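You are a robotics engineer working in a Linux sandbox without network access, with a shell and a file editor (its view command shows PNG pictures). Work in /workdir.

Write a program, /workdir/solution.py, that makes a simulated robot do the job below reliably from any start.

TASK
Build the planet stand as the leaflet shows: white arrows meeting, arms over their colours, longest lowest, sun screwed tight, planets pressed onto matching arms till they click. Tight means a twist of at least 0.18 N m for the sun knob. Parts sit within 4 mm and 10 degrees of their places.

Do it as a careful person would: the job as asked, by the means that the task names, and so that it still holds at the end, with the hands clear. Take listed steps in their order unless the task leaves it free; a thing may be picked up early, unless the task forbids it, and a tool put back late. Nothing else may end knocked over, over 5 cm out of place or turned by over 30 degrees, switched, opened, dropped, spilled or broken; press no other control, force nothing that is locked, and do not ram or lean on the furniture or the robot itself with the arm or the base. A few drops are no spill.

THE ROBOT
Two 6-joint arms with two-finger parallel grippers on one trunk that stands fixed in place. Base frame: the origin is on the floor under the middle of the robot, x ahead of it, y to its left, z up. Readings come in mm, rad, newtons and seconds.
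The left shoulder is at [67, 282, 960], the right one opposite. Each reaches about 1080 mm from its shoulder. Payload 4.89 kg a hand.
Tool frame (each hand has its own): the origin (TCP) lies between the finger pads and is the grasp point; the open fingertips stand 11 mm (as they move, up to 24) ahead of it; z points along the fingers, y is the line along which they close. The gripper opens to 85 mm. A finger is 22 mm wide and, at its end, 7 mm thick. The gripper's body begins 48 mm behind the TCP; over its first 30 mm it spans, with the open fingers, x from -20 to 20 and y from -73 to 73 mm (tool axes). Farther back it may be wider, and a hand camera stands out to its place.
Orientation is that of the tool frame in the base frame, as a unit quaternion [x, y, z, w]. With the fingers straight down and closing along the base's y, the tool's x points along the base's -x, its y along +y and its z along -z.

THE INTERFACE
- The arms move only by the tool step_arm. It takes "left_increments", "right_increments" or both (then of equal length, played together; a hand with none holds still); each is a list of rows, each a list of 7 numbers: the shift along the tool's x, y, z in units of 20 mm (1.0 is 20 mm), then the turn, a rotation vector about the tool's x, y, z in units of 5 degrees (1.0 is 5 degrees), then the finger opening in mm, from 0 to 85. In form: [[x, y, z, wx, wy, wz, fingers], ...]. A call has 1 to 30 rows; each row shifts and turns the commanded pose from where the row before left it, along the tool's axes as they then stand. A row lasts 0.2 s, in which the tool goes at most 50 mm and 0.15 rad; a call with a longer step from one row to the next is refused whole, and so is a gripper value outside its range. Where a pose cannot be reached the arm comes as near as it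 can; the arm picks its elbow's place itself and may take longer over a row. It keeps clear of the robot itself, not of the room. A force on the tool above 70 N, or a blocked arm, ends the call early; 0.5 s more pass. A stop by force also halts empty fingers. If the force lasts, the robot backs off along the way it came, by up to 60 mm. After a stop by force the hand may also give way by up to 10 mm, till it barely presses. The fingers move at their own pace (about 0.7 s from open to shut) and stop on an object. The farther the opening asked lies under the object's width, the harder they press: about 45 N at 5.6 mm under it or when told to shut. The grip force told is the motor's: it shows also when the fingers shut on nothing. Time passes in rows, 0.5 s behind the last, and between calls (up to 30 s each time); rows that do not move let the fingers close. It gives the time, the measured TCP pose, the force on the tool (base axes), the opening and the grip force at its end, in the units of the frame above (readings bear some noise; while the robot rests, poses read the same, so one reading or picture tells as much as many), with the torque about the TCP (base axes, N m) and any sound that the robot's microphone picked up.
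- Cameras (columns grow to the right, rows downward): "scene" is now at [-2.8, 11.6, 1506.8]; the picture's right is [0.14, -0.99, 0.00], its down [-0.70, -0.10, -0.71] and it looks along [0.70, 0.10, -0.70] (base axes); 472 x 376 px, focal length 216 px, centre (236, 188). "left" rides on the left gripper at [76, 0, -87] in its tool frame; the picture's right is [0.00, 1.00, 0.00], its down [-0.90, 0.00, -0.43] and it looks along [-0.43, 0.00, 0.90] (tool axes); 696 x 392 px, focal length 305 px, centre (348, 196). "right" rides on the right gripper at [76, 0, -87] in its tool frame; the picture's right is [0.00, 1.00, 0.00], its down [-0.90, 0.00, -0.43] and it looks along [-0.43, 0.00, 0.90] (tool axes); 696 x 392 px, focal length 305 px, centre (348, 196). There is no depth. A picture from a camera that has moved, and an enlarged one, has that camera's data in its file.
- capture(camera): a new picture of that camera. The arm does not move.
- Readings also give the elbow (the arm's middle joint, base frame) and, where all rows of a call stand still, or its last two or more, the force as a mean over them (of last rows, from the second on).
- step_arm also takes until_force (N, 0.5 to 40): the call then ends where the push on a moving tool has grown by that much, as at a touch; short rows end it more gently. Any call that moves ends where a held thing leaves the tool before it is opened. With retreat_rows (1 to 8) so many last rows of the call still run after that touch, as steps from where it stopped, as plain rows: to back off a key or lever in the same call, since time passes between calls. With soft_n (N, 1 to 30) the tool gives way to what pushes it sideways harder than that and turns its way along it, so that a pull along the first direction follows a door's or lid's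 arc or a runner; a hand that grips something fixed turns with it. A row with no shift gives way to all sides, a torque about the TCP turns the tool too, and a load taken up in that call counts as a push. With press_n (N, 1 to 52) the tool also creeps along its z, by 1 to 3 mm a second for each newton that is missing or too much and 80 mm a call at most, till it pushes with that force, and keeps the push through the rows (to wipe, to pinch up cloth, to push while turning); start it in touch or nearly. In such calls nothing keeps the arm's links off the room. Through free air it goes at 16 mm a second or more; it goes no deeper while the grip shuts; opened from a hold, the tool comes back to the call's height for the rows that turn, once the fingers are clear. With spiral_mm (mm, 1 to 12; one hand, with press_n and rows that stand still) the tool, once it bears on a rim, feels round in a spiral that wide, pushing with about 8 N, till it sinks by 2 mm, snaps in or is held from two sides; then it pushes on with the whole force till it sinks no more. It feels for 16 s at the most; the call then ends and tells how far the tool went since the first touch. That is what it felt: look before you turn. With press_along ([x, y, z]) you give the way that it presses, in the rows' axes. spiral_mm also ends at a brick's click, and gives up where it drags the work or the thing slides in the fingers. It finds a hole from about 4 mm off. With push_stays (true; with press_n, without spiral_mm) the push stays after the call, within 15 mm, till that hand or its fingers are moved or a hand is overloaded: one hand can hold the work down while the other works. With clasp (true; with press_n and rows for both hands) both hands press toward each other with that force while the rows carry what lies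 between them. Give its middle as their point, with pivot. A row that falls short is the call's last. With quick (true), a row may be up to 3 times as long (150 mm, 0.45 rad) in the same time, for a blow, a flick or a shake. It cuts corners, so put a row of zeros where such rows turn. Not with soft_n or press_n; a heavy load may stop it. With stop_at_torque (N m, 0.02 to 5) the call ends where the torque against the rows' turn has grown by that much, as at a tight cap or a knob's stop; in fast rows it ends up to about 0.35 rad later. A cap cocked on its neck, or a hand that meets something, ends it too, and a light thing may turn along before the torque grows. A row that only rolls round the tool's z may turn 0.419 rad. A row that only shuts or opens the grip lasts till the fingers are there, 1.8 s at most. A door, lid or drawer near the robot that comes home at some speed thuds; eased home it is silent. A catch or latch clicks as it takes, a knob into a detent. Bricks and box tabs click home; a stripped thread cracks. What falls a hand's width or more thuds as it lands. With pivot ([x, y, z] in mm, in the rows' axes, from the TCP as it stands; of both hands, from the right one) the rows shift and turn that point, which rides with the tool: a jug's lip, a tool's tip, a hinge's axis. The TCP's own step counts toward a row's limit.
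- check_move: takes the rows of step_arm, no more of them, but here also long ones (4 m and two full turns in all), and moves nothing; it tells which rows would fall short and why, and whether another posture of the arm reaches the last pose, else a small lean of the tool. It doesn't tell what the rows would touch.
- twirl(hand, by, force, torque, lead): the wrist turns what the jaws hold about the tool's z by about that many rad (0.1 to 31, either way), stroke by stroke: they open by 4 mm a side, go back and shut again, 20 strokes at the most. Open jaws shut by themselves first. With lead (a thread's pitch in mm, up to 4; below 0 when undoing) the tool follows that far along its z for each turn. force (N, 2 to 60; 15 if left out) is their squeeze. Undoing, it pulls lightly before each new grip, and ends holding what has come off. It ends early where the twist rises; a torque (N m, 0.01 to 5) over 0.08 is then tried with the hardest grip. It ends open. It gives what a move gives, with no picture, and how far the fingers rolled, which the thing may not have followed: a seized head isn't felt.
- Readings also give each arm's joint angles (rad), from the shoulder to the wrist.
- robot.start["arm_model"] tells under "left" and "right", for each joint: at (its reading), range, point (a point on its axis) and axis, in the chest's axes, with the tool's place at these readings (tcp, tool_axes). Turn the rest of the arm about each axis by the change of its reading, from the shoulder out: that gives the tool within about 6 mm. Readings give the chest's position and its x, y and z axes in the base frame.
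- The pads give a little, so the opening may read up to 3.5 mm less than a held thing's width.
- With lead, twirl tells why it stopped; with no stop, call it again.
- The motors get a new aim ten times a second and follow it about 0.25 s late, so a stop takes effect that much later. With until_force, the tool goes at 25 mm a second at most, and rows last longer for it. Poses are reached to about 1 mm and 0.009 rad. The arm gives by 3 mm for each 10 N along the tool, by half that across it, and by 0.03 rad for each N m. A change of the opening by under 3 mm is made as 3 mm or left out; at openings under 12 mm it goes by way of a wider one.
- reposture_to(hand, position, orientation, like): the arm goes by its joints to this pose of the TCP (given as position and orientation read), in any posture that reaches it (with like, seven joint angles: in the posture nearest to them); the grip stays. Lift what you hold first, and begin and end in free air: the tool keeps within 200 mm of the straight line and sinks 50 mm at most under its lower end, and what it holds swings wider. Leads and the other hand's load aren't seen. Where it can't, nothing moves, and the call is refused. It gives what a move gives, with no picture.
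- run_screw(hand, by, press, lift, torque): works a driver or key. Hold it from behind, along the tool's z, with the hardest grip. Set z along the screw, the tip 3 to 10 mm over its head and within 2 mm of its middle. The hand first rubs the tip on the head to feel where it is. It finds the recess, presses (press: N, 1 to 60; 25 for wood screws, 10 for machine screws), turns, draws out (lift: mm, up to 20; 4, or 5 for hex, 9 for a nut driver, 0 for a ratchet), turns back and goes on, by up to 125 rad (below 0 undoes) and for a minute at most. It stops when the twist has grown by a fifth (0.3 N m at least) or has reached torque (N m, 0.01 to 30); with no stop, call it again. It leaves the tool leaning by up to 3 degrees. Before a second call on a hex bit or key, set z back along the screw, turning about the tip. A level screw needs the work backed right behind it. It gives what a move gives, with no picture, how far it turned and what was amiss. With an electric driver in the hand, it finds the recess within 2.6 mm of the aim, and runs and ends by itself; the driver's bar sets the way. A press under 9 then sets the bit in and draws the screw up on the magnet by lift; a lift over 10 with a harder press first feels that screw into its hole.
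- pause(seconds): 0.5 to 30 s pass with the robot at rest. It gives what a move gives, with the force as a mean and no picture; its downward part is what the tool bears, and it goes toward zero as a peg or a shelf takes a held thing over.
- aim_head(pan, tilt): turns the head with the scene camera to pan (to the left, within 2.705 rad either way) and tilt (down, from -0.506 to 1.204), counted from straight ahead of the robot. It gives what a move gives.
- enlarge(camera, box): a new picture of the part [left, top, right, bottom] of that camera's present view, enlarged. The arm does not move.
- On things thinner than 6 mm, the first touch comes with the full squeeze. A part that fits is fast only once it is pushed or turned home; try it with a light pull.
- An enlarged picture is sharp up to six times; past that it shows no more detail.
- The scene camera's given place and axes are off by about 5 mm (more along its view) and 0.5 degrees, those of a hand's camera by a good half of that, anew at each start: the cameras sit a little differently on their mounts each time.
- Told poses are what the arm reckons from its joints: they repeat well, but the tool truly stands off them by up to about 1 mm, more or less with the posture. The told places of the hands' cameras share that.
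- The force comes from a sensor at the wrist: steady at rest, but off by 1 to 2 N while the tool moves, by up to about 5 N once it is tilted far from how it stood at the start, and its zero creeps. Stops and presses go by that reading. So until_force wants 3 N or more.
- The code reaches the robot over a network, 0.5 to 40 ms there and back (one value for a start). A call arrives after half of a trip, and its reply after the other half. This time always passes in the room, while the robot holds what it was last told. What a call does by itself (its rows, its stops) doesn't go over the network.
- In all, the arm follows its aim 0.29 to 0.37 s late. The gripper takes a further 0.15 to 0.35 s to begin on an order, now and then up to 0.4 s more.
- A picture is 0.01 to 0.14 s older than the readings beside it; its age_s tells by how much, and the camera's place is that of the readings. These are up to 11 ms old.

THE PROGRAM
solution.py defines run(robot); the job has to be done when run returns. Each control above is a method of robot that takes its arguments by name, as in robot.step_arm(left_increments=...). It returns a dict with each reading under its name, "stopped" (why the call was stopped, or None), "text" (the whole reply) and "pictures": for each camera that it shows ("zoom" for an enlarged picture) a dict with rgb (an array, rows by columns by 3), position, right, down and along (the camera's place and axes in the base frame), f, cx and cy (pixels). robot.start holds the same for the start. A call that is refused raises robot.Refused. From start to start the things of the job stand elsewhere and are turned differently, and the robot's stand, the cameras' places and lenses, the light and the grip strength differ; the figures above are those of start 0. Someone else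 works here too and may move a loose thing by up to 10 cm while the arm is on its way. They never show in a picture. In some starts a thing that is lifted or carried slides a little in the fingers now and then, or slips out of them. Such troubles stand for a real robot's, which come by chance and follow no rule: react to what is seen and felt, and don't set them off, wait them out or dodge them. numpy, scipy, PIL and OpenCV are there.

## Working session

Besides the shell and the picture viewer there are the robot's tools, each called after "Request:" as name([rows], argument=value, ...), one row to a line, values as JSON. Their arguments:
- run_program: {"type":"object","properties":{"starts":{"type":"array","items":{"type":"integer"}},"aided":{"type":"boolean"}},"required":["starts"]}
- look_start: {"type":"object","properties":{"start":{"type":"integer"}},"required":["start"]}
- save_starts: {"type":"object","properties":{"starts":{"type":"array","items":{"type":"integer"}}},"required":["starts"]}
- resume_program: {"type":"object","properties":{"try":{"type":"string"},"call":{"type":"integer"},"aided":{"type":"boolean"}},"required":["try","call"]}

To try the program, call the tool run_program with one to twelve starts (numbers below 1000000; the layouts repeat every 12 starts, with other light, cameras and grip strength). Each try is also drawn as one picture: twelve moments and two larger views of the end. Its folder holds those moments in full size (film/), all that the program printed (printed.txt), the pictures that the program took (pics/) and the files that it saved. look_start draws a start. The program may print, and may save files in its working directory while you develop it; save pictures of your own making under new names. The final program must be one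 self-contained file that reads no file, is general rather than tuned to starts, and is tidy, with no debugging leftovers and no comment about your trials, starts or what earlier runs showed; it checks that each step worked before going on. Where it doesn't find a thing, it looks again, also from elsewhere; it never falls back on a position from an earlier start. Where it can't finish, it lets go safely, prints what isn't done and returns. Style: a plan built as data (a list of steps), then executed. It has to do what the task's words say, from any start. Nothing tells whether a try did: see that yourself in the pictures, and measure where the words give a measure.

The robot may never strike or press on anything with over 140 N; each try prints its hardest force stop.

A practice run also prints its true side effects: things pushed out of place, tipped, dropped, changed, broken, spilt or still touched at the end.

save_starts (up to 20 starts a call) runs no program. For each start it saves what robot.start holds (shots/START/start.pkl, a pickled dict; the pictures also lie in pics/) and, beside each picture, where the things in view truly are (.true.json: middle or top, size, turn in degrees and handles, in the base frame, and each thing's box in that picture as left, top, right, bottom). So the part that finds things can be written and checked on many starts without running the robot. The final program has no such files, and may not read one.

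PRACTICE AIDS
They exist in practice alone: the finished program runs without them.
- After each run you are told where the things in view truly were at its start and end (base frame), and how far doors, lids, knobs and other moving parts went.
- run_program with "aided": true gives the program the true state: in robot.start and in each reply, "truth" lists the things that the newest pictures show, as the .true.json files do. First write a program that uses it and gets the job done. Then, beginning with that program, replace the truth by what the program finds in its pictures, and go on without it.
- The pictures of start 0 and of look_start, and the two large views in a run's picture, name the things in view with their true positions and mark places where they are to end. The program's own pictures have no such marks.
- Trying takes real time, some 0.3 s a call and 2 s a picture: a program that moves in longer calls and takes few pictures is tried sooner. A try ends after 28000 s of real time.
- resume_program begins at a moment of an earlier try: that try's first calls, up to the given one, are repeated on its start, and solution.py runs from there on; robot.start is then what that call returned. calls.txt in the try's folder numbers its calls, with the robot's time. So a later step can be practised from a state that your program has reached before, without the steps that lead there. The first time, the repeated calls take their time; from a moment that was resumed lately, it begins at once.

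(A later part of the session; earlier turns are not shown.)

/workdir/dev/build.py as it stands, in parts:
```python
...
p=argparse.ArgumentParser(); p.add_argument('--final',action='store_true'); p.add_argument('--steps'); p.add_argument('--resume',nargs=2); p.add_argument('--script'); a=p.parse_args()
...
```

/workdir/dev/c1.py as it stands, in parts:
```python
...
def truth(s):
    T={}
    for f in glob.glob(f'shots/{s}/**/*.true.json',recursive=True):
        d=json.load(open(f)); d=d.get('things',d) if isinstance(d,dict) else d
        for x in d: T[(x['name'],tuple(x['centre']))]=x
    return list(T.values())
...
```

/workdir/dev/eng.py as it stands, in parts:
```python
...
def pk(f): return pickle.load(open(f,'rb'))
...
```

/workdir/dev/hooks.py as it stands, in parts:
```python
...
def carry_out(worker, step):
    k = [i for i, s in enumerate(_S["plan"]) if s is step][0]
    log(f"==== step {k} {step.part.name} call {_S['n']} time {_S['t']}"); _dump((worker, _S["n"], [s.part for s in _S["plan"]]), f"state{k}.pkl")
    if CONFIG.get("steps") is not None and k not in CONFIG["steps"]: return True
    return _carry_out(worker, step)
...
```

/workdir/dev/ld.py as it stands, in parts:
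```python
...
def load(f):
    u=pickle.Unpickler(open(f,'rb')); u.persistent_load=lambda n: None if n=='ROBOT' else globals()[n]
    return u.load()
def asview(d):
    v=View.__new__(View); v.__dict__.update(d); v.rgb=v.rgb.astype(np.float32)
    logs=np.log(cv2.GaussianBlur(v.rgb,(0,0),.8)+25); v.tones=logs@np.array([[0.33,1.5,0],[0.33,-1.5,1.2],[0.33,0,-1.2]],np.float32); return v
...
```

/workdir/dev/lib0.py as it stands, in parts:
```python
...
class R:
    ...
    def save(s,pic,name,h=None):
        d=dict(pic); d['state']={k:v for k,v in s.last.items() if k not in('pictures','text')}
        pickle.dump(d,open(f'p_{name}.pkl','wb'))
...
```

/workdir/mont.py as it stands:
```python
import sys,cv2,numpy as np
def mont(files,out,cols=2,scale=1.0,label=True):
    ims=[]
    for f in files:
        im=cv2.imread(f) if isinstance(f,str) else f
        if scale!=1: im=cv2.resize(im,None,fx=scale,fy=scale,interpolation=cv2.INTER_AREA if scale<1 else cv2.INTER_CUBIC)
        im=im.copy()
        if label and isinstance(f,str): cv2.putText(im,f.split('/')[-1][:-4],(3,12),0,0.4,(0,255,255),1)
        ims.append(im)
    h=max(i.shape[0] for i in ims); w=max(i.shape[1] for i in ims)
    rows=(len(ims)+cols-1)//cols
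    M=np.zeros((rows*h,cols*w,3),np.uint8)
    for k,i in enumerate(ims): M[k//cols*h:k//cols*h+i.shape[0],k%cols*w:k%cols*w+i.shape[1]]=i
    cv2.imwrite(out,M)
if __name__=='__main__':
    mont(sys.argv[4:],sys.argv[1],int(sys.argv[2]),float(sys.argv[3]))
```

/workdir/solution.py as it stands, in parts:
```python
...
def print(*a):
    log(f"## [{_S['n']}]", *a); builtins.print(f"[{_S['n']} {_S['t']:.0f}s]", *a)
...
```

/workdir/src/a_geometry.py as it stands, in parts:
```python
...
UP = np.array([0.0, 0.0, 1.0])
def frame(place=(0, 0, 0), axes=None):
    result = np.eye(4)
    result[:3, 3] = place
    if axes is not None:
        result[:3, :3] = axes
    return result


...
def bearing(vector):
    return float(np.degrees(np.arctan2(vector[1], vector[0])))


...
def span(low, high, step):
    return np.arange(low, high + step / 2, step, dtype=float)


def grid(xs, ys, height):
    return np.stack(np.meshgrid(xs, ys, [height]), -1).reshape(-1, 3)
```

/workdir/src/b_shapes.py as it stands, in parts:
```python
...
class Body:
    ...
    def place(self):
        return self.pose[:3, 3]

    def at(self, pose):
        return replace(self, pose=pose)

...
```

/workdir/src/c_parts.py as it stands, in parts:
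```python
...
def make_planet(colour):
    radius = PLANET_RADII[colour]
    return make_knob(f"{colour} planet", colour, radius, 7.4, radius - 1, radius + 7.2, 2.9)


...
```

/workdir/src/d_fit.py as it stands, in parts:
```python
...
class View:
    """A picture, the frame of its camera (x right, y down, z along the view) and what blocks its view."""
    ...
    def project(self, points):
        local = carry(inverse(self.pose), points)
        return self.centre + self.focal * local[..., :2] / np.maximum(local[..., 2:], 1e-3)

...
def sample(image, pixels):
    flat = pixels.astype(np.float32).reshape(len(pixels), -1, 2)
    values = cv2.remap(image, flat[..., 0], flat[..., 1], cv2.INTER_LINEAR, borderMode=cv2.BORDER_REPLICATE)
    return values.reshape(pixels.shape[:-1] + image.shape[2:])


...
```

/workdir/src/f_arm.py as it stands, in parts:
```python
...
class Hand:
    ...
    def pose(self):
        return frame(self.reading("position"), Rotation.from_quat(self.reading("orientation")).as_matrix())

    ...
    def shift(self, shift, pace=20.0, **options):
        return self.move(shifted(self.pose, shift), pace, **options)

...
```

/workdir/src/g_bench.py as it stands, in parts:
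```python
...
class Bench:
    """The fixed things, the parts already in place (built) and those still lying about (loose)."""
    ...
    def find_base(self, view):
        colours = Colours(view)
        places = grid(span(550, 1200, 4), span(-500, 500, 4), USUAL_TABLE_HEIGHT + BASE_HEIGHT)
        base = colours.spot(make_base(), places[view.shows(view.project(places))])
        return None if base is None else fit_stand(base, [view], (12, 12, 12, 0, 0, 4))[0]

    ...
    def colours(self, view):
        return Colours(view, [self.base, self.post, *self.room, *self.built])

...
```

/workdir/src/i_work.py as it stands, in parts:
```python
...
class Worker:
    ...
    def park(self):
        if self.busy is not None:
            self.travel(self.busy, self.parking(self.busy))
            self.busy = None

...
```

```bash
cd /workdir && cat src/j_steps.py dev/hooks.py dev/build.py dev/l.sh dev/ld.py dev/sub.py; ls runs | tail -30
```

```text
# --------------------------------------------------------------------------
# Putting parts in place
# --------------------------------------------------------------------------

GIVE = 0.15


def tool_for(hand, goal):
    """The tool's pose with which the held part would be at its goal."""
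    load = hand.load
    axes = goal.pose[:3, :3] if goal.keyed else turn(swing(load.pose[:3, 2], goal.pose[:3, 2])) @ load.pose[:3, :3]
    return frame(goal.place, axes) @ inverse(hand.held.pose)


def sighting_poses(hand, above, tip, built):
    """Poses near the one above the goal from which the camera sees the tip past the held part."""
    sideways = unit(above[:3, 2] * (1, 1, 0))
    offsets = [40 * UP, 0 * UP] if hand.held.knob else [aside * sideways for aside in (0, -22, 22, -105)]
    poses = [pose for pose in (shifted(above, offset) for offset in offsets) if hand.arm.strain(pose) < np.inf and not
             hidden(tip + around(4, 0.5), carry(pose, CAMERA_MOUNT[:3, 3]),
                    [hand.held.at(pose @ hand.held.pose), *built]).any()]
    return poses if hand.held.knob else poses[:1]


def line_up(worker, hand, goal, holder, spread):
    """Brings the held part over the post or peg that is to take it, measuring both from there."""
    bench, views = worker.bench, []
    pose = placing_pose(hand, goal, bench.obstacles())
    if pose is None:
        raise Trouble(f"the {goal.name} cannot be put in place as it is held")
    tip = goal.place + (goal.way - goal.depth) * UP
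    others = [part for part in bench.built if part is not holder]
    for stop in sighting_poses(hand, raised(pose, goal.way + HOVER), tip, others):
        worker.travel(hand, stop)
        views.append(hand.look(tip - 4 * UP, 44))
        views[-1].blockers.append(hand.load)
    seen, share = fit(holder, views, spread, others) if views else (holder, 1.0)
    if share < 0.3:
        raise Trouble(f"the {holder.name} is not where it should be")
    shift = carry(seen.pose @ inverse(holder.pose), tip) - tip
    goal = goal.at(shifted(goal.pose, shift))
    worker.travel(hand, raised(shifted(pose, shift), goal.way + HOVER))
    worker.check_hold(hand)
    seat = tool_for(hand, goal)
    hand.settle(raised(seat, goal.way + 4), 0.4)
    return goal, seat


def feel(hand):
    hand.rest(3)
    return hand.reading("contact_force")


def slide_on(worker, hand, goal):
    """Takes a ring down the post, yielding to it sideways, till it bears on what is below."""
    bench = worker.bench
    goal, seat = line_up(worker, hand, goal, bench.post, (1.2, 1.2, 0, 0, 0, 0))
    zero = feel(hand)
    for _ in range(12):
        left = hand.pose[2, 3] - seat[2, 3]
        stopped = hand.shift(-(left + 3) * UP, 5, until_force=6)
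        if not hand.holds():
            raise Trouble(f"the {goal.name} has slipped")
        if hand.pose[2, 3] < seat[2, 3] + 4:
            break
        hand.shift(GIVE * (feel(hand) - zero) * (1, 1, 2))
    else:
        raise Trouble(f"the {goal.name} does not go down the post")
    print("seated off by", hand.load.place - goal.place, bool(stopped))
    worker.let_go(hand, goal.way + 25)


def press_on(worker, hand, goal):
    bench = worker.bench
    arm = next(part for part in bench.built if part.name == goal.name.replace("planet", "arm"))
    tip = goal.place + (goal.way - goal.depth) * UP
    goal, seat = line_up(worker, hand, goal, arm, (0.8, 0.8, 1, 0, 1, 2.5))
    zero = feel(hand)
    hand.shift(-16 * UP, 2, until_force=4)
    print("touch", feel(hand) - zero, hand.load.place - goal.place)
    for force in (6, 10, 14, 18, 24):
        hand.rest(5, **pressing(hand, force))
        print("press", force, hand.reading("contact_force") - zero, hand.load.place - goal.place, hand.reply.get("sound"))
    hand.shift(-0.2 * (zero - feel(hand))[2] * UP)
    hand.shift(1.5 * UP)
    print("pull", feel(hand) - zero, hand.load.place - goal.place)
    worker.let_go(hand, 40)
    hand.look(tip, 60)


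def free_turn(hand, sun, way, obstacles):
    """By how many degrees the hand can go round the post this way (1 is counter-clockwise)."""
    def free(angle):
        pose = turned(hand.pose, way * angle * UP, sun.place)
        return hand.arm.strain(pose) < 0.8 and gaps(hand, pose, obstacles, sun.width, sun.width + PLAY).min() > 5
    return next((angle - 10 for angle in span(10, 180, 10) if not free(angle)), 180.0)


def go_round(hand, centre, angle, step, **options):
    count = int(np.ceil(abs(angle) / step))
    return hand.follow([turned(hand.pose, done * UP, centre) for done in np.linspace(0, angle, count + 1)[1:]], **options)


def pressing(hand, force):
    return {"press_n": force, "press_along": [float(share) for share in -hand.pose[2, :3]]}


def screw_on(worker, hand, goal):
    bench = worker.bench
    goal, seat = line_up(worker, hand, goal, bench.post, (1.2, 1.2, 0.5, 0, 0, 0))
    obstacles = bench.obstacles()
    go_round(hand, goal.place, free_turn(hand, goal, 1, obstacles), 8)
    hand.settle(raised(tool_for(hand, goal), goal.way + 3), 0.4)
    angle = free_turn(hand, goal, -1, obstacles)
    count = int(angle // 10)
    base = []
    for _ in range(count):
        go_round(hand, goal.place, -10, 5)
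        base.append((feel(hand), hand.reading("ft_torque")))
    go_round(hand, goal.place, 10 * count, 8)
    hand.settle(raised(tool_for(hand, goal), goal.way + 3), 0.4)
    hand.shift(-10 * UP, 2, until_force=4)
    hand.shift(-1.5 * UP)
    for force, torque in base:
        go_round(hand, goal.place, -10, 5)
        print(hand.load.place - goal.place, feel(hand) - force, (hand.reading("ft_torque") - torque)[2].round(2))
    hand.look(goal.place - 20 * UP, 50)
    for _ in range(4):
        hand.shift(1.0 * UP)
        print("pull", hand.load.place - goal.place, feel(hand) - force)
    hand.look(goal.place - 20 * UP, 50)
    _dump((worker, _S["n"], [s.part for s in _S["plan"]]), "stateA.pkl")
    raise SystemExit


@dataclass
class Step:
    """A part, posed in the base's frame, and how it is put there."""
    part: Part
    put: callable


def make_plan():
    def placed(part, place, way, yaw=0.0):
        return replace(part, pose=level(place, yaw), way=way)

    def ring(part, underside, yaw=0.0):
        return Step(placed(part, (underside + part.depth) * UP, POST_HEIGHT - underside, yaw), slide_on)

    plan, planets = [ring(make_dial(), 0)], []
    for index, colour in enumerate(sorted(ARM_LENGTHS, key=ARM_LENGTHS.get, reverse=True)):
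        arm = ring(make_arm(colour), 13 + 20 * index, SECTORS[colour])
        plan += [arm, ring(make_spacer(), 23 + 20 * index)]
        planet = make_planet(colour)
        place = carry(arm.part.pose, (ARM_LENGTHS[colour], 0, BOSS_TOP + planet.depth))
        planets.insert(0, Step(placed(planet, place, PEG_TOP - BOSS_TOP), press_on))
    sun = make_sun()
    plan.append(Step(placed(sun, (HEX_HEIGHT + sun.depth) * UP, POST_HEIGHT - HEX_HEIGHT), screw_on))
    return plan + planets


def carry_out(worker, step):
    goal = step.part.at(worker.bench.base.pose @ step.part.pose)
    for _ in range(3):
        try:
            step.put(worker, worker.fetch(goal), goal)
            worker.bench.built.append(goal)
            worker.wanted.remove(step.part)
            return True
        except Trouble as trouble:
            print(f"{step.part.name}: {trouble}")
            if any(hand.held for hand in worker.hands):
                return False
    return False


def run(robot):
    plan = make_plan()
    worker = Worker(robot, [step.part for step in plan])
    worker.get_ready()
    for step in plan:
        if not carry_out(worker, step):
            break
    worker.park()


# ===== development hooks =====
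import pickle, io, base64, time as _time, traceback, builtins, os, sys
np.set_printoptions(precision=2, suppress=True, linewidth=200)
_LOG = open("log.txt", "w") if not globals().get("OFFLINE") else sys.stdout
_S = {"n": 0, "fit": 0, "t": 0}
def log(*a):
    _LOG.write(" ".join(map(str, a)) + "\n"); _LOG.flush()
def print(*a):
    log(f"## [{_S['n']}]", *a); builtins.print(f"[{_S['n']} {_S['t']:.0f}s]", *a)
class _Robot:
    def __init__(s, r): s._r = r; s.start = r.start; s.Refused = r.Refused
    def __getattr__(s, name):
        f = getattr(s._r, name)
        def call(**k):
            r = f(**k); _S["n"] += 1; _S["t"] = r.get("time_s", _S["t"])
            if name in ("capture", "enlarge", "aim_head"): return r
            if not globals().get("OFFLINE"):
                with open("ft.txt", "a") as g:
                    for q in ("left", "right"): g.write(" ".join(map(str, [_S["n"], r["time_s"], int(q == "right"), *r[q + "_position"], *r[q + "_orientation"], *r[q + "_contact_force"], *r[q + "_ft_torque"], r[q + "_width"]])) + "\n")
            h = k.get("hand") or ("left" if "left_increments" in k else "right")
            rows = k.get(h + "_increments", [])
            known = ("stopped", "text", "time_s", "pictures", "truth", "chest position", "chest axes", "head pan, tilt")
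            extra = {a: b for a, b in r.items() if a not in known and not a.startswith(("left", "right", "stopped"))}
            who = "<".join(fr.name for fr in traceback.extract_stack()[-2:-7:-1] if fr.name not in ("send", "follow", "move", "carry_out", "run", "<module>", "wrapped_"))
            log(f"{_S['n']} {r['time_s']:.0f}s {h[0]} {who} n={len(rows)}", {a: b for a, b in k.items() if "increments" not in a and a != "press_along"} or "", *r[h + "_position"], "F", *r[h + "_contact_force"], "T", *r[h + "_ft_torque"], "w", r[h + "_width"], (r["stopped"] or "").replace("the force on the tool changed by as much as was asked", "FORCE")[:70].split(";")[0], extra or "")
            return r
        return call
def _over(view, bodies, others=()):
    im = np.ascontiguousarray(view.rgb[:, :, ::-1].astype(np.uint8))
    for b in bodies:
        for q in visible_edges(b, view, others)[1]: cv2.circle(im, tuple(np.round(q * 16).astype(int)), 8, (0, 255, 0), -1, cv2.LINE_AA, 4)
    return im
class _P(pickle.Pickler):
    def persistent_id(s, o):
        if isinstance(o, _Robot): return "ROBOT"
        if isinstance(o, type) and globals().get(o.__name__) is o and o.__name__ not in ("Rotation",): return o.__name__
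    def reducer_override(s, o):
        if isinstance(o, View): return _view, ({k: (v.astype(np.uint8) if k == "rgb" else v) for k, v in vars(o).items() if k != "tones"},)
        return NotImplemented
_view = dict
def _dump(o, f):
    with open(f, "wb") as g: _P(g).dump(o)
def _load(data, robot=None):
    u = pickle.Unpickler(io.BytesIO(data)); u.persistent_load = lambda n: robot if n == "ROBOT" else globals()[n]
    return u.load()
def _shown(fn):
    def wrapped_(body, views, *a, **k):
        depth = _S.get("depth", 0); _S["depth"] = depth + 1
        try: res = fn(body, views, *a, **k)
        finally: _S["depth"] = depth
        if depth == 0 and not globals().get("OFFLINE"):
            b, q = res; _S["fit"] += 1; who = traceback.extract_stack()[-2].name
            log(f"   fit{_S['fit']} {who} {b.name} q={q:.2f} at", b.place, "d", b.place - body.place, "rot", turn_between(body.pose, b.pose), f"tilt {tilt_of(b.pose):.1f} yaw {bearing(b.pose[:3, 0]):.1f}")
            os.makedirs("fits", exist_ok=True); others = a[-1] if a and isinstance(a[-1], list) else ()
            cv2.imwrite(f"fits/{_S['fit']:03d}_{who}_{b.name.replace(' ', '_')}.jpg", _over(views[0], [b], others))
            if b.name != "tray": _dump((fn.__name__, body, views, a, res), f"fits/{_S['fit']:03d}.pkl")
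        return res
    return wrapped_
fit, fit_lying, fit_stand = _shown(fit), _shown(fit_lying), _shown(fit_stand)
_choose = choose_grasp
def choose_grasp(part, offers, obstacles, *a, **k):
    t = _time.process_time(); r = _choose(part, offers, obstacles, *a, **k)
    log("   grasp", part.name, round(r[0], 2), r[1] and r[1].side, r[2] and tuple(map(int, r[2].style)), f"{_time.process_time() - t:.1f}s"); return r
_spot = Bench.spot_parts
def _spot_parts(s, view, parts):
    r = _spot(s, view, parts); log("   spotted", len(r), "of", len(parts), "missing", [p.name for p in parts if sum(q.name == p.name for q in r) < sum(q.name == p.name for q in parts)])
    if not globals().get("OFFLINE"):
        cv2.imwrite(f"survey{_S['n']}.jpg", _over(view, [*r, s.base, s.tray, *[b for b in s.room if b.name != 'wall']])); _dump((s, view, parts), f"survey{_S['n']}.pkl")
    return r
Bench.spot_parts = _spot_parts
_round = Bench.look_round
def _look_round(s, view, part):
    if not globals().get("OFFLINE"): _dump((s, view, part), f"round{_S['n']}.pkl")
    return _round(s, view, part)
Bench.look_round = _look_round
_carry_out, _run, _plan = carry_out, run, make_plan
def carry_out(worker, step):
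    k = [i for i, s in enumerate(_S["plan"]) if s is step][0]
    log(f"==== step {k} {step.part.name} call {_S['n']} time {_S['t']}"); _dump((worker, _S["n"], [s.part for s in _S["plan"]]), f"state{k}.pkl")
    if CONFIG.get("steps") is not None and k not in CONFIG["steps"]: return True
    return _carry_out(worker, step)
def make_plan():
    _S["plan"] = _plan(); return _S["plan"]
def run(robot):
    robot = _Robot(robot)
    try:
        if "state" in CONFIG:
            worker, _S["n"], parts = _load(base64.b64decode(CONFIG["state"]), robot); plan = make_plan()
            worker.wanted = [s.part for s, p in zip(plan, parts) if p in worker.wanted]
            new = {s.part.name: s.part for s in plan}
            worker.bench.loose = [new[p.name].at(p.pose) for p in worker.bench.loose]
            robot.start = {**robot.start, "arm_model": pickle.loads(base64.b64decode(CONFIG["model"])), "chest position": [0, 0, 960]}; fresh = Worker(robot, [])
            for o, f in ((worker, fresh), (worker.bench, fresh.bench), *zip(worker.hands, fresh.hands)):
                for a, b in vars(f).items(): vars(o).setdefault(a, b)
            if "script" in CONFIG: exec(CONFIG["script"], dict(globals(), worker=worker, plan=plan, robot=robot)); return
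            for step in plan[CONFIG["from"]:]:
                if not carry_out(worker, step): break
            worker.park()
        else: _run(robot)
    except SystemExit: pass
    except Exception: log(traceback.format_exc()); print('CRASH', traceback.format_exc()[-100:])
    log("==== end", _S["n"], _S["t"])
import sys,glob,base64,argparse,pickle,io,re
p=argparse.ArgumentParser(); p.add_argument('--final',action='store_true'); p.add_argument('--steps'); p.add_argument('--resume',nargs=2); p.add_argument('--script'); a=p.parse_args()
src=''.join(open(f).read() for f in sorted(glob.glob('/workdir/src/*.py')))
if not a.final:
    C={}
    if a.steps: C['steps']=eval('['+a.steps+']')
    if a.resume:
        run,k=a.resume; C['state']=base64.b64encode(open(f'/workdir/runs/{run}/state{k}.pkl','rb').read()).decode(); C['from']=int(k) if k.isdigit() else 0
        C['model']=base64.b64encode(pickle.dumps(pickle.load(open('/workdir/shots/0/start.pkl','rb'))['arm_model'])).decode()
        print([l for l in open(f'/workdir/runs/{run}/log.txt') if l.startswith(f'==== step {k} ')])
    if a.script: C['script']=open(a.script).read()
    src+=f'\n\nCONFIG={C!r}\n'+open('/workdir/dev/hooks.py').read()
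compile(src,'solution.py','exec'); open('/workdir/solution.py','w').write(src); print(len(src.splitlines()),'lines')
#!/bin/bash
# l.sh START [from-step [to-step]] : log of the latest run
d=$(ls -d runs/*_start$1* | tail -1); echo $d
if [ -z "$2" ]; then cut -c1-${W:-210} $d/log.txt; else sed -n "/^==== step $2 /,/^==== step ${3:-99} /p" $d/log.txt | cut -c1-${W:-210}; fi
from dims import *
import io
from PIL import Image
def load(f):
    u=pickle.Unpickler(open(f,'rb')); u.persistent_load=lambda n: None if n=='ROBOT' else globals()[n]
    return u.load()
def asview(d):
    v=View.__new__(View); v.__dict__.update(d); v.rgb=v.rgb.astype(np.float32)
    logs=np.log(cv2.GaussianBlur(v.rgb,(0,0),.8)+25); v.tones=logs@np.array([[0.33,1.5,0],[0.33,-1.5,1.2],[0.33,0,-1.2]],np.float32); return v
def picview(f,corr=np.eye(4)):
    d=json.load(open(f[:-4]+'.json')); d['rgb']=np.array(Image.open(f).convert('RGB')); return View(d,corr)
np.set_printoptions(precision=2,suppress=True,linewidth=200)
def sub(p,*pairs):
    p='/workdir/'+p; s=open(p).read()
    for a,b in pairs:
        assert a in s,(p,a); s=s.replace(a,b)
    open(p,'w').write(s)
def between(p,a,b,new):
    p='/workdir/'+p; s=open(p).read(); i=s.index(a); j=s.index(b,i) if b else len(s)
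    open(p,'w').write(s[:i]+new+s[j:])
005_start0
006_start0
007_start0
007_start1
007_start2
007_start3
008_start1
008_start3
008_start5
008_start8
009_start1
009_start3
009_start5
010_start0
010_start1
010_start3
010_start8
011_start0
012_start0
013_start0
014_start0
015_start0
015_start1
016_start0
016_start2
016_start8
017_start0
018_start0
019_start0
020_start0
```

```bash
cd /workdir && ls runs/020_start0 | head -30; tail -12 runs/020_start0/log.txt | cut -c1-220; tail -3 runs/020_start0/calls.txt | cut -c1-200; ls dev/*.py dev/s* 2>/dev/null | tr '\n' ' '; ls /tmp/*.py 2>/dev/null
```

```text
calls.txt
film
film.png
fits
ft.txt
log.txt
pics
printed.txt
solution.py
stateB.pkl
578 898s l rest n=3  851.6 78.1 923.3 F 1.5 -4.7 2.7 T 0.09 0.3 0.7 w 39.6  
## [578] -21.5 0.43
579 898s l go_round n=2  851.4 78.4 923.3 F 1.2 -5.2 2.6 T 0.15 0.31 0.88 w 39.6  
580 900s l rest n=3  851.4 78.4 923.3 F 1.0 -5.2 2.8 T 0.13 0.27 0.74 w 39.6  
## [580] -23.5 0.47
581 901s l go_round n=2  851.4 78.8 923.3 F 1.7 -5.6 3.4 T 0.14 0.33 0.95 w 39.6  
582 902s l rest n=3  851.4 78.8 923.3 F 1.0 -5.2 3.1 T 0.13 0.34 0.78 w 39.6  
## [582] -25.4 0.51
583 903s l go_round n=2  851.2 79.1 923.3 F 3.3 -7.7 2.8 T 0.15 0.37 0.89 w 39.6  
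584 904s l rest n=3  851.2 79.1 923.3 F 2.8 -7.2 2.9 T 0.17 0.38 0.79 w 39.6  
## [584] -27.4 0.52
585 906s l rest<grip n=1  851.1 79.2 923.4 F 1.0 -4.6 3.0 T 0.13 0.36 0.6 w 49.9  
582 903.1 s step_arm
583 904.3 s step_arm
584 905.5 s step_arm
dev/b1.py dev/build.py dev/c1.py dev/cal.py dev/dims.py dev/e1.py dev/e2.py dev/e3.py dev/e4.py dev/eng.py dev/hooks.py dev/ld.py dev/lib0.py dev/m1.py dev/m2.py dev/m3.py dev/m4.py dev/m5.py dev/m6.py dev/ov.py dev/p1.py dev/p2.py dev/p3.py dev/pic.py dev/sub.py dev/sub.py dev/t1.py dev/t2.py dev/t3.py dev/t4.py /tmp/e.py
/tmp/sA.py
```

```bash
cd /workdir && python3 - <<'E'
import re
s=open('solution.py').read()
i=s.index('CONFIG=')
C=eval(s[i+7:s.index('\n',i)])
print(C.get('script'))
E
cat runs/017_start0/printed.txt | cut -c1-200 | tail -20
```

```text
hand=worker.busy; hand.reply=robot.start; b=worker.bench
goal=plan[11].part.at(b.base.pose@plan[11].part.pose); goal=goal.at(shifted(goal.pose,(hand.load.place-goal.place)*(1,1,0)))
obstacles=b.obstacles(); height=7.5; total=0
hand.shift(-4*UP)
for stroke in range(22):
    hand.grip(50)
    seen,share=fit(hand.load,close_ups(hand,hand.load),(.5,.5,1.5,.3,.3,0))
    height=seen.place[2]-goal.place[2]
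    back=free_turn(hand,goal,1,obstacles); go_round(hand,goal.place,back,8)
    hand.settle(raised(tool_for(hand,goal),height),.5); hand.grip(32)
    angle=free_turn(hand,goal,-1,obstacles); start=hand.pose
    if height>1.3:
        stopped=go_round(hand,goal.place,-angle,8,stop_at_torque=.9)
    else:
        for k in range(int(angle//20)):
            stopped=go_round(hand,goal.place,-20,2,stop_at_torque=.25)
            if stopped: break
    done=turn_between(start,hand.pose)[2]; print(total,round(height,2),round(share,2),round(done),bool(stopped)); total-=round(done)
    if stopped: break
hand.rest(3); T=hand.reading("ft_torque")[2]; hand.grip(50); hand.rest(3); T0=hand.reading("ft_torque")[2]; print("twist",T-T0)
_dump((worker, _S["n"], [s.part for s in plan]), "stateB.pkl"); log("==== step B ",_S["n"])
hand.grip(32); start=hand.pose
for _ in range(14):
    go_round(hand,goal.place,-2,1); hand.rest(3); T=hand.reading("ft_torque")[2]-T0
    print(turn_between(start,hand.pose)[2].round(1),T.round(2))
    if T>.6: break
hand.grip(50)

[341 498s] stroke 170.0 -38 [-0.29 -0.31 13.04] 0.22 True
[343 501s] more -40.5 0.21
[345 503s] more -42.6 0.21
[347 505s] more -44.6 0.28
[349 508s] more -46.6 0.27
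[351 510s] more -48.3 0.23
[353 512s] more -50.4 0.26
[355 514s] more -52.3 0.24
[357 517s] more -54.3 0.29
[364 529s] grey planet: the grey planet is not where it was seen
[373 536s] grey planet: the grey planet is not where it was seen
[382 543s] grey planet: the grey planet is not where it was seen
```

```bash
cd /workdir && cat dev/eng.py dev/dims.py dev/c1.py | head -90; ls runs/017_start0/round*.pkl; python3 - <<'E'
import sys; sys.path.insert(0,'dev')
from ld import *
s,v,part=load('runs/017_start0/round364.pkl'); v=asview(v)
print(part.place,[ (p.name,p.place.round(0)) for p in s.loose])
im=v.rgb.astype(np.uint8)
c=s.colours(v)
m=c.masks['grey'].astype(np.uint8)*255
px=v.project(part.place); print(px)
out=np.vstack([im,np.dstack([m]*3)])
Image.fromarray(out).save('v/g.png')
E
```

```text
import sys,glob,pickle,json,time
sys.path.insert(0,'/workdir'); sys.path.insert(0,'/workdir/dev')
for f in sorted(glob.glob('/workdir/src/*.py')):
    exec(compile(open(f).read(),f,'exec'))
from mont import mont
def pk(f): return pickle.load(open(f,'rb'))
def over(view,bodies,S=2,others=(),crop=None,gain=1.0,size=None):
    im=cv2.resize(cv2.convertScaleAbs(view.rgb[:,:,::-1],alpha=gain),None,fx=S,fy=S,interpolation=cv2.INTER_CUBIC)
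    for b in bodies:
        P,uv,n=visible_edges(b,view,others)
        for q in uv: cv2.circle(im,tuple(np.round(((q+.5)*S-.5)*16).astype(int)),int(12 if S>=1.5 else 6),(0,255,0),-1,cv2.LINE_AA,4)
    if crop is not None:
        c=(view.project(np.array(crop))+.5)*S; w,h=size or (300,300)
        im=cv2.getRectSubPix(im,(w,h),(float(c[0]),float(c[1])))
    return im
from eng import *
def fitdims(make,d0,items,iters=12,sig=None,spread=(3,3,3,10,10,5),span=10,others=(),anchor=0):
    """make(d,key)->Body; items: list of [key,pose,views(,spread)]"""
    names=list(d0); d=dict(d0); n=len(names); tot=np.zeros(n+6*len(items))
    for it in range(iters):
        w0=max(1.8,span*0.5*0.7**it); J=[];M=[];T=[]
        for k,item in enumerate(items):
            key,pose,views=item[:3]; b=make(d,key).at(pose)
            bs=[make({**d,nm:d[nm]+1e-3},key) for nm in names]
            for v in views:
                eye=carry(inverse(pose),v.eye); sp=max(.5,5/v.pixels_per_mm(b.place))+1.234e-2
                E=lambda bb:np.vstack([s.edges(eye,sp) for s in bb.solids])
                e=E(b); P=carry(pose,e[:,:3]); uv=v.project(P); al=v.project(P+.1*e[:,3:]@pose[:3,:3].T)-uv
                keep=v.shows(uv,4)&(np.linalg.norm(al,axis=1)>.02*v.pixels_per_mm(b.place)); keep[keep]=~hidden(P[keep],v.eye,[b,*others])
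                nr=unit(al)[:,::-1]*[1,-1]; j=np.zeros((len(e),n+6*len(items)))
                for i,bb in enumerate(bs):
                    e2=E(bb)
                    if len(e2)==len(e): j[:,i]=((v.project(carry(pose,e2[:,:3]))-uv)*nr).sum(1)/1e-3
                for i,st in enumerate(np.eye(6)): j[:,n+6*k+i]=((v.project(carry(nudged(pose,.01*st),e[:,:3]))-uv)*nr).sum(1)/.01
                uv,nr,j=uv[keep],nr[keep],j[keep]
                if len(uv)==0: continue
                off=np.arange(-span,span+1); ac=uv[:,None]+off[:,None]*nr[:,None]
                t=sum(sample(v.tones,ac+s*nr[:,None,::-1]*[1,-1]) for s in(-2,0,2))/3
                S=np.linalg.norm(gaussian_filter1d(t,.8,axis=1,order=1,mode='nearest'),axis=2); r=np.arange(len(S))
                pk_=(S[:,1:-1]>=S[:,:-2])&(S[:,1:-1]>=S[:,2:]); lk=pk_*S[:,1:-1]*np.exp(-.5*(off[1:-1]/w0)**2); be=lk.argmax(1)+1
                a,tp,c=(S[r,be+s] for s in(-1,0,1)); M.append(be-span+np.clip(.5*(a-c)/np.minimum(a-2*tp+c,-1e-9),-.5,.5)); T.append((lk.max(1)>0)*tp**2/(tp**2+.03**2)); J.append(j)
        J=np.vstack(J);M=np.concatenate(M);T=np.concatenate(T); x=np.zeros(J.shape[1])
        pr=np.r_[[(sig or {}).get(nm,.5) for nm in names],np.concatenate([np.maximum(i[3] if len(i)>3 else spread,1e-3) for i in items])]
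        for _ in range(6):
            w=T/(1+((M-J@x)/(w0/1.8))**2)**2/4; H=J.T*w@J+np.diag(1/pr**2); x=np.linalg.solve(H,J.T@(w*M)-anchor*tot/pr**2)
        tot+=x
        for i,nm in enumerate(names): d[nm]+=x[i]
        for k,item in enumerate(items): item[1]=nudged(item[1],x[n+6*k:n+6*k+6])
    sd=np.sqrt(np.diag(np.linalg.inv(H)))
    print({nm:(round(float(d[nm]),2),round(float(sd[i]),2)) for i,nm in enumerate(names)},'inl',np.mean((abs(M-J@x)<1.5)&(T>.15)).round(2))
    fitdims.tot=tot[n:].reshape(-1,6)
    return d
from eng import *
import glob
def truth(s):
    T={}
    for f in glob.glob(f'shots/{s}/**/*.true.json',recursive=True):
        d=json.load(open(f)); d=d.get('things',d) if isinstance(d,dict) else d
        for x in d: T[(x['name'],tuple(x['centre']))]=x
    return list(T.values())
if __name__=='__main__':
  ims=[]
  for s in (0,1,2,3,4,5,6,7,8,9,10,11,12,13,14,15,16,17):
    st=pk(f'shots/{s}/start.pkl'); row=[]
    for h in('scene','left','right'):
        v=View(st['pictures'][h]); 
        g=np.stack(np.meshgrid(np.arange(720,960,4.),np.arange(-300,400,4.),[750.]),-1).reshape(-1,3); uv=v.project(g); uv=uv[v.shows(uv)]
        c=np.median(sample(v.rgb,uv[None])[0],0); L=np.log(c+6); row.append(f"{c.round()} {L[0]-L[1]:.2f} {L[1]-L[2]:.2f}")
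    print(s,*row,sep=' | ')
  P=[[pk(f'runs/008_start{s}/p_scene{k}.pkl') for k in range(3)] for s in(1,3,5,8)]
  P+=[[pk(f'shots/{s}/start.pkl')['pictures'][h] for h in('left','right')] for s in(0,2,6,9)]
  for ps in P:
    c=np.vstack([cv2.GaussianBlur(p['rgb'].astype(np.float32),(0,0),.8).reshape(-1,3) for p in ps]); c=c[c.max(1)>35]; L=np.log(c+6)
    u=L[:,0]-L[:,1]; v=L[:,1]-L[:,2]; i=np.clip(((u+1.3)*130).astype(int),0,419); j=np.clip(((2.0-v)*130).astype(int),0,419)
    n=np.zeros((420,420)); S=np.zeros((420,420,3)); np.add.at(n,(j,i),1); np.add.at(S,(j,i),c)
    im=np.where(n[...,None]>0,S/np.maximum(n,1)[...,None]*1.3,255).clip(0,255).astype(np.uint8)[:,:,::-1].copy()
    for a in np.arange(-1,2,.5): cv2.line(im,(int((a+1.3)*130),0),(int((a+1.3)*130),419),(0,0,0) if a==0 else (200,200,200),1); cv2.line(im,(0,int((2-a)*130)),(419,int((2-a)*130)),(0,0,0) if a==0 else (200,200,200),1)
    ims.append(im)
  mont(ims,'v/a.png',4)
runs/017_start0/round318.pkl
runs/017_start0/round364.pkl
runs/017_start0/round373.pkl
runs/017_start0/round382.pkl
[ 529.37 -390.55  752.26] [('orange planet', array([894., 537., 757.])), ('green planet', array([869., 496., 763.])), ('red planet', array([802., 506., 753.])), ('grey planet', array([ 529., -391.,  752.])), ('blue planet', array([676., 423., 765.]))]
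[348.01 198.96]
```

View /workdir/v/g.png

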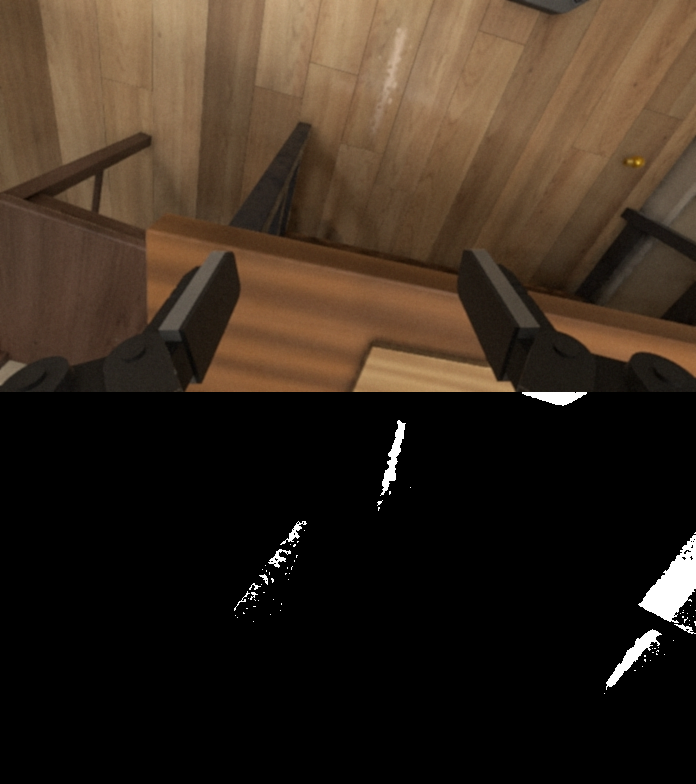

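```bash
cd /workdir && ls runs/017_start0/survey* runs/016_start*/survey*; grep -n "spotted" runs/016_start0/log.txt runs/017_start0/log.txt | cut -c1-200; python3 - <<'E'
import sys; sys.path.insert(0,'dev')
from ld import *
import glob
f=sorted(glob.glob('runs/017_start0/survey*.jpg'))[0]
im=Image.open(f); print(im.size); im.save('v/g.png')
E
```

```text
runs/016_start0/survey19.jpg
runs/016_start0/survey19.pkl
runs/016_start0/survey58.jpg
runs/016_start0/survey58.pkl
runs/016_start2/survey19.jpg
runs/016_start2/survey19.pkl
runs/016_start8/survey19.jpg
runs/016_start8/survey19.pkl
runs/017_start0/survey371.jpg
runs/017_start0/survey371.pkl
runs/017_start0/survey380.jpg
runs/017_start0/survey380.pkl
runs/016_start0/log.txt:13:   spotted 17 of 17 missing []
runs/016_start0/log.txt:50:   spotted 16 of 16 missing []
runs/017_start0/log.txt:64:   spotted 5 of 5 missing []
runs/017_start0/log.txt:69:   spotted 5 of 5 missing []
(1416, 752)
```

View /workdir/v/g.png

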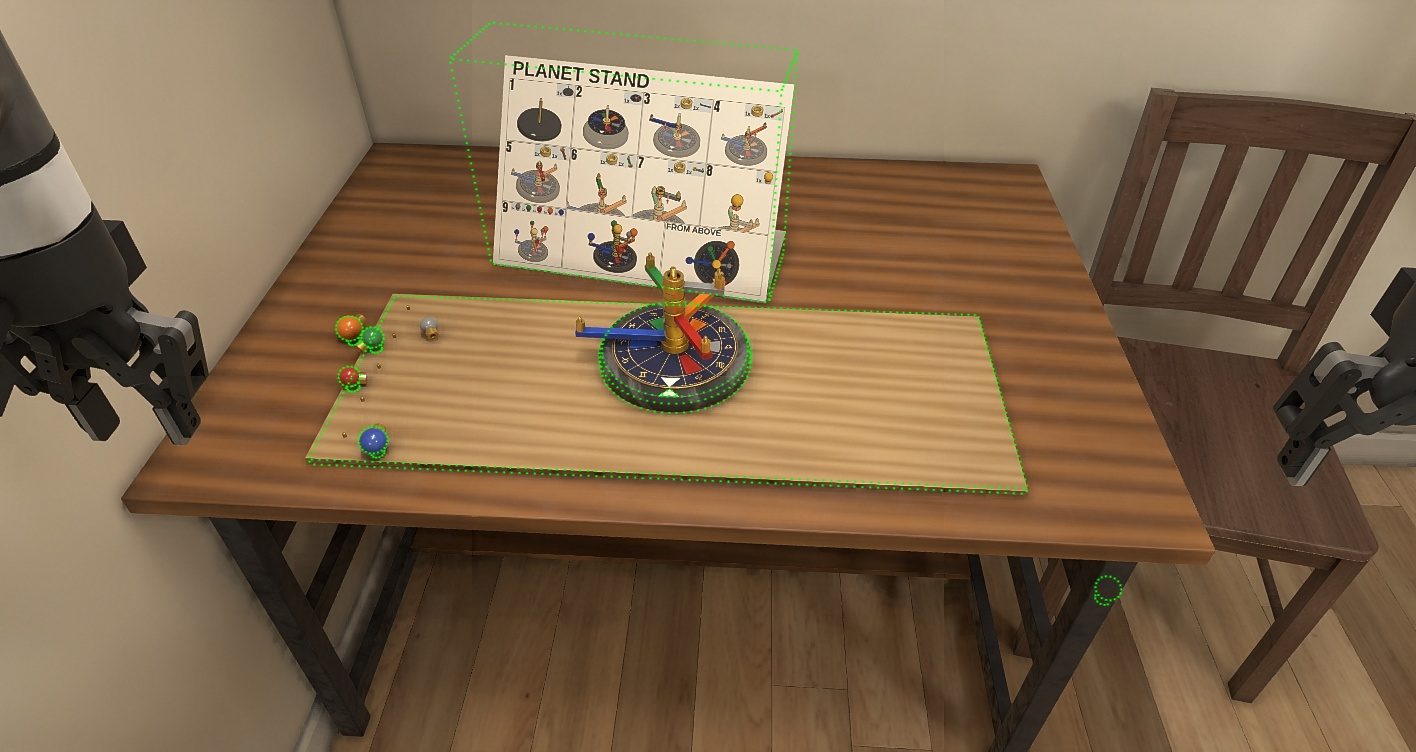

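```bash
cd /workdir && python3 - <<'E'
import sys; sys.path.insert(0,'dev')
from ld import *
from c1 import truth
T=truth(0)
print(sorted(set(t['name'] for t in T)))
print(T[0])
for s in range(12):
    T=truth(s); b=[t for t in T if 'base' in t['name'] or 'stand' in t['name']]
    c=np.array(b[0]['centre'])
    P=np.array([np.array(t['centre'])-c for t in T if any(k in t['name'] for k in('planet','arm','spacer','sun','dial'))])
    print(s,c.round(),P.min(0).round(),P.max(0).round())
ims=[]
for s in range(12):
    st=pk(f'shots/{s}/start.pkl'); v=View(st['pictures']['scene'])
    T=truth(s); c=np.array([t for t in T if 'base' in t['name'] or 'stand' in t['name']][0]['centre'])
    g=grid(c[0]+span(-400,600,2.5),c[1]+span(-750,750,2.5),740).reshape(601,401,3)
    im=sample(v.rgb,v.project(g)).astype(np.uint8).transpose(1,0,2)[::-1,::-1].copy()
    for k in range(0,401,40): im[k,::6]=255
    for k in range(20,601,40): im[::6,k]=255
    ims.append(im[:,:,::-1])
mont(ims,'v/a.png',3)
E
```

```text
['blue planet', 'blue planet arm', 'brass spacer', 'green planet', 'green planet arm', 'grey planet', 'grey planet arm', 'orange planet', 'orange planet arm', 'red planet arm', 'sun knob', 'zodiac dial']
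{'name': 'zodiac dial', 'centre': [861.0, 295.0, 755.0], 'size': [163.0, 163.0, 13.0], 'yaw': -8.0, 'tilt': 0, 'foot_top_z': [749.0, 762.0], 'box': [288, 261, 388, 338]}Traceback (most recent call last):
  File "<stdin>", line 9, in <module>
IndexError: list index out of range
```

View /workdir/v/a.png

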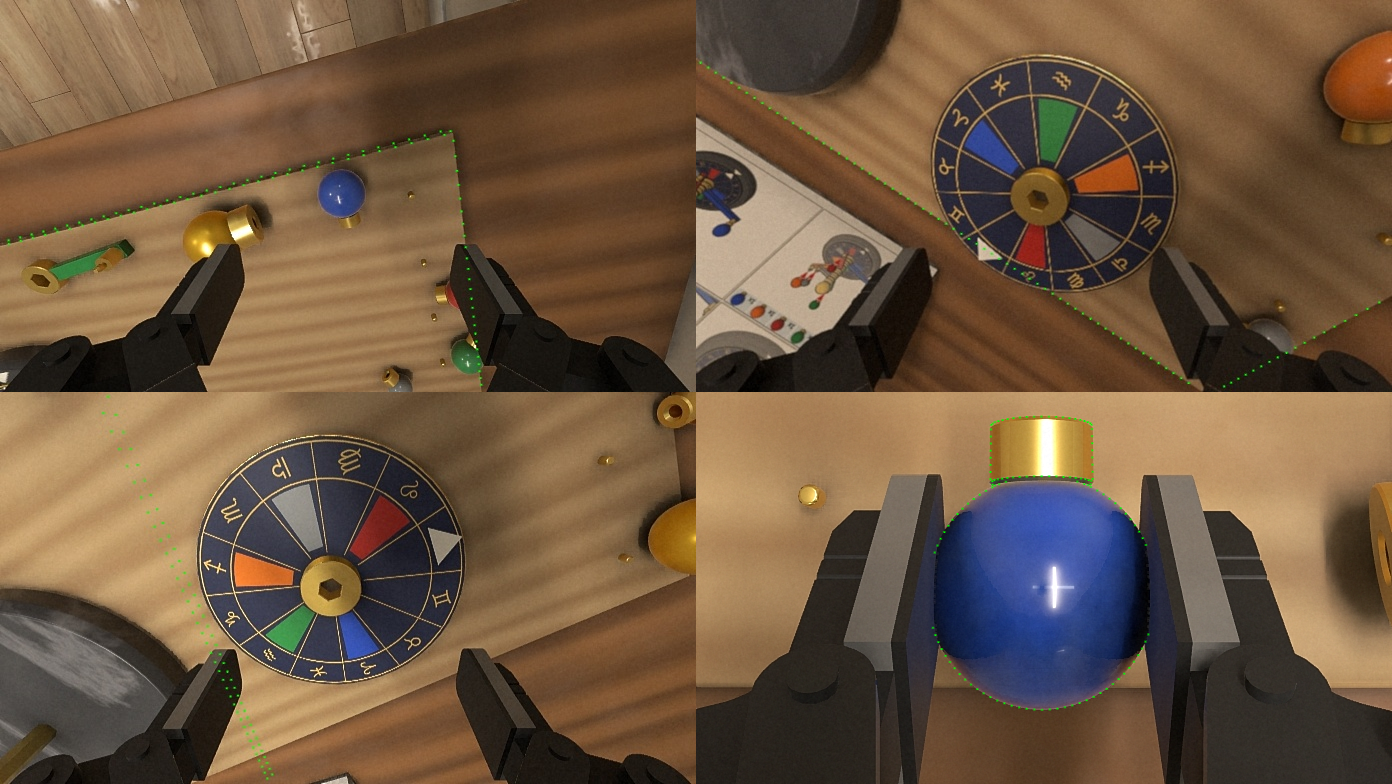

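```bash
cd /workdir && python3 - <<'E'
import sys; sys.path.insert(0,'dev')
from ld import *
from c1 import truth
ims=[]
for s in range(12):
    st=pk(f'shots/{s}/start.pkl'); v=View(st['pictures']['scene'])
    b=Bench().find_base(v); 
    if b is None: print(s,'none'); continue
    c=b.place
    T=truth(s)
    P=np.array([np.array(t['centre'])-c for t in T if any(k in t['name'] for k in('planet','arm','spacer','sun','dial'))])
    print(s,c.round(),round(bearing(b.pose[:3,0])),P.min(0).round(),P.max(0).round(), set(t['name'] for t in T if not any(k in t['name'] for k in('planet','arm','spacer','sun','dial'))))
    g=grid(c[0]+span(-400,600,2.5),c[1]+span(-750,750,2.5),740).reshape(601,401,3)
    im=sample(v.rgb,v.project(g)).astype(np.uint8).transpose(1,0,2)[::-1,::-1].copy()
    for k in range(0,401,40): im[k,::6]=255
    for k in range(20,601,40): im[::6,k]=255
    ims.append(im[:,:,::-1])
mont(ims,'v/a.png',3)
E
```

```text
0 none
1 none
2 none
3 none
4 none
5 none
6 none
7 none
8 none
9 none
10 none
11 noneTraceback (most recent call last):
  File "<stdin>", line 18, in <module>
  File "/workdir/mont.py", line 10, in mont
    h=max(i.shape[0] for i in ims); w=max(i.shape[1] for i in ims)
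ValueError: max() iterable argument is empty
```

View /workdir/v/a.png

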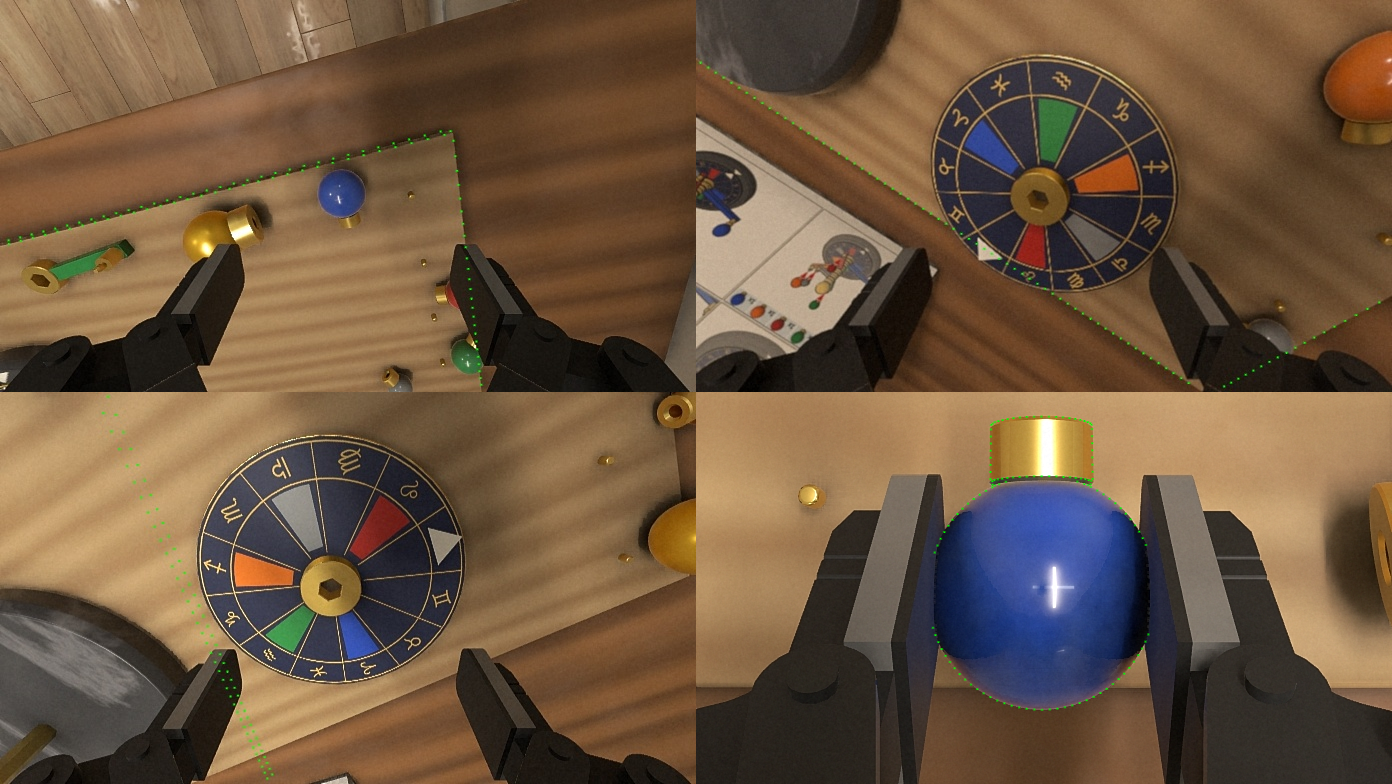

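```bash
cd /workdir && cat > /tmp/sB.py <<'E'
hand=worker.busy; hand.reply=robot.start; b=worker.bench
goal=plan[11].part.at(b.base.pose@plan[11].part.pose)
hand.held=None; hand.shift(50*UP)
b.built.append(goal); worker.wanted.remove(plan[11].part)
b.loose=[p for p in b.loose if p.name!='grey planet']+[make_planet('grey').at(frame((893,423,761)))]
for step in plan[12:]:
    if not carry_out(worker,step): break
worker.park()
E
python3 dev/build.py --resume 020_start0 B --script /tmp/sB.py
```

```text
['==== step B  555\n']
1649 lines
```

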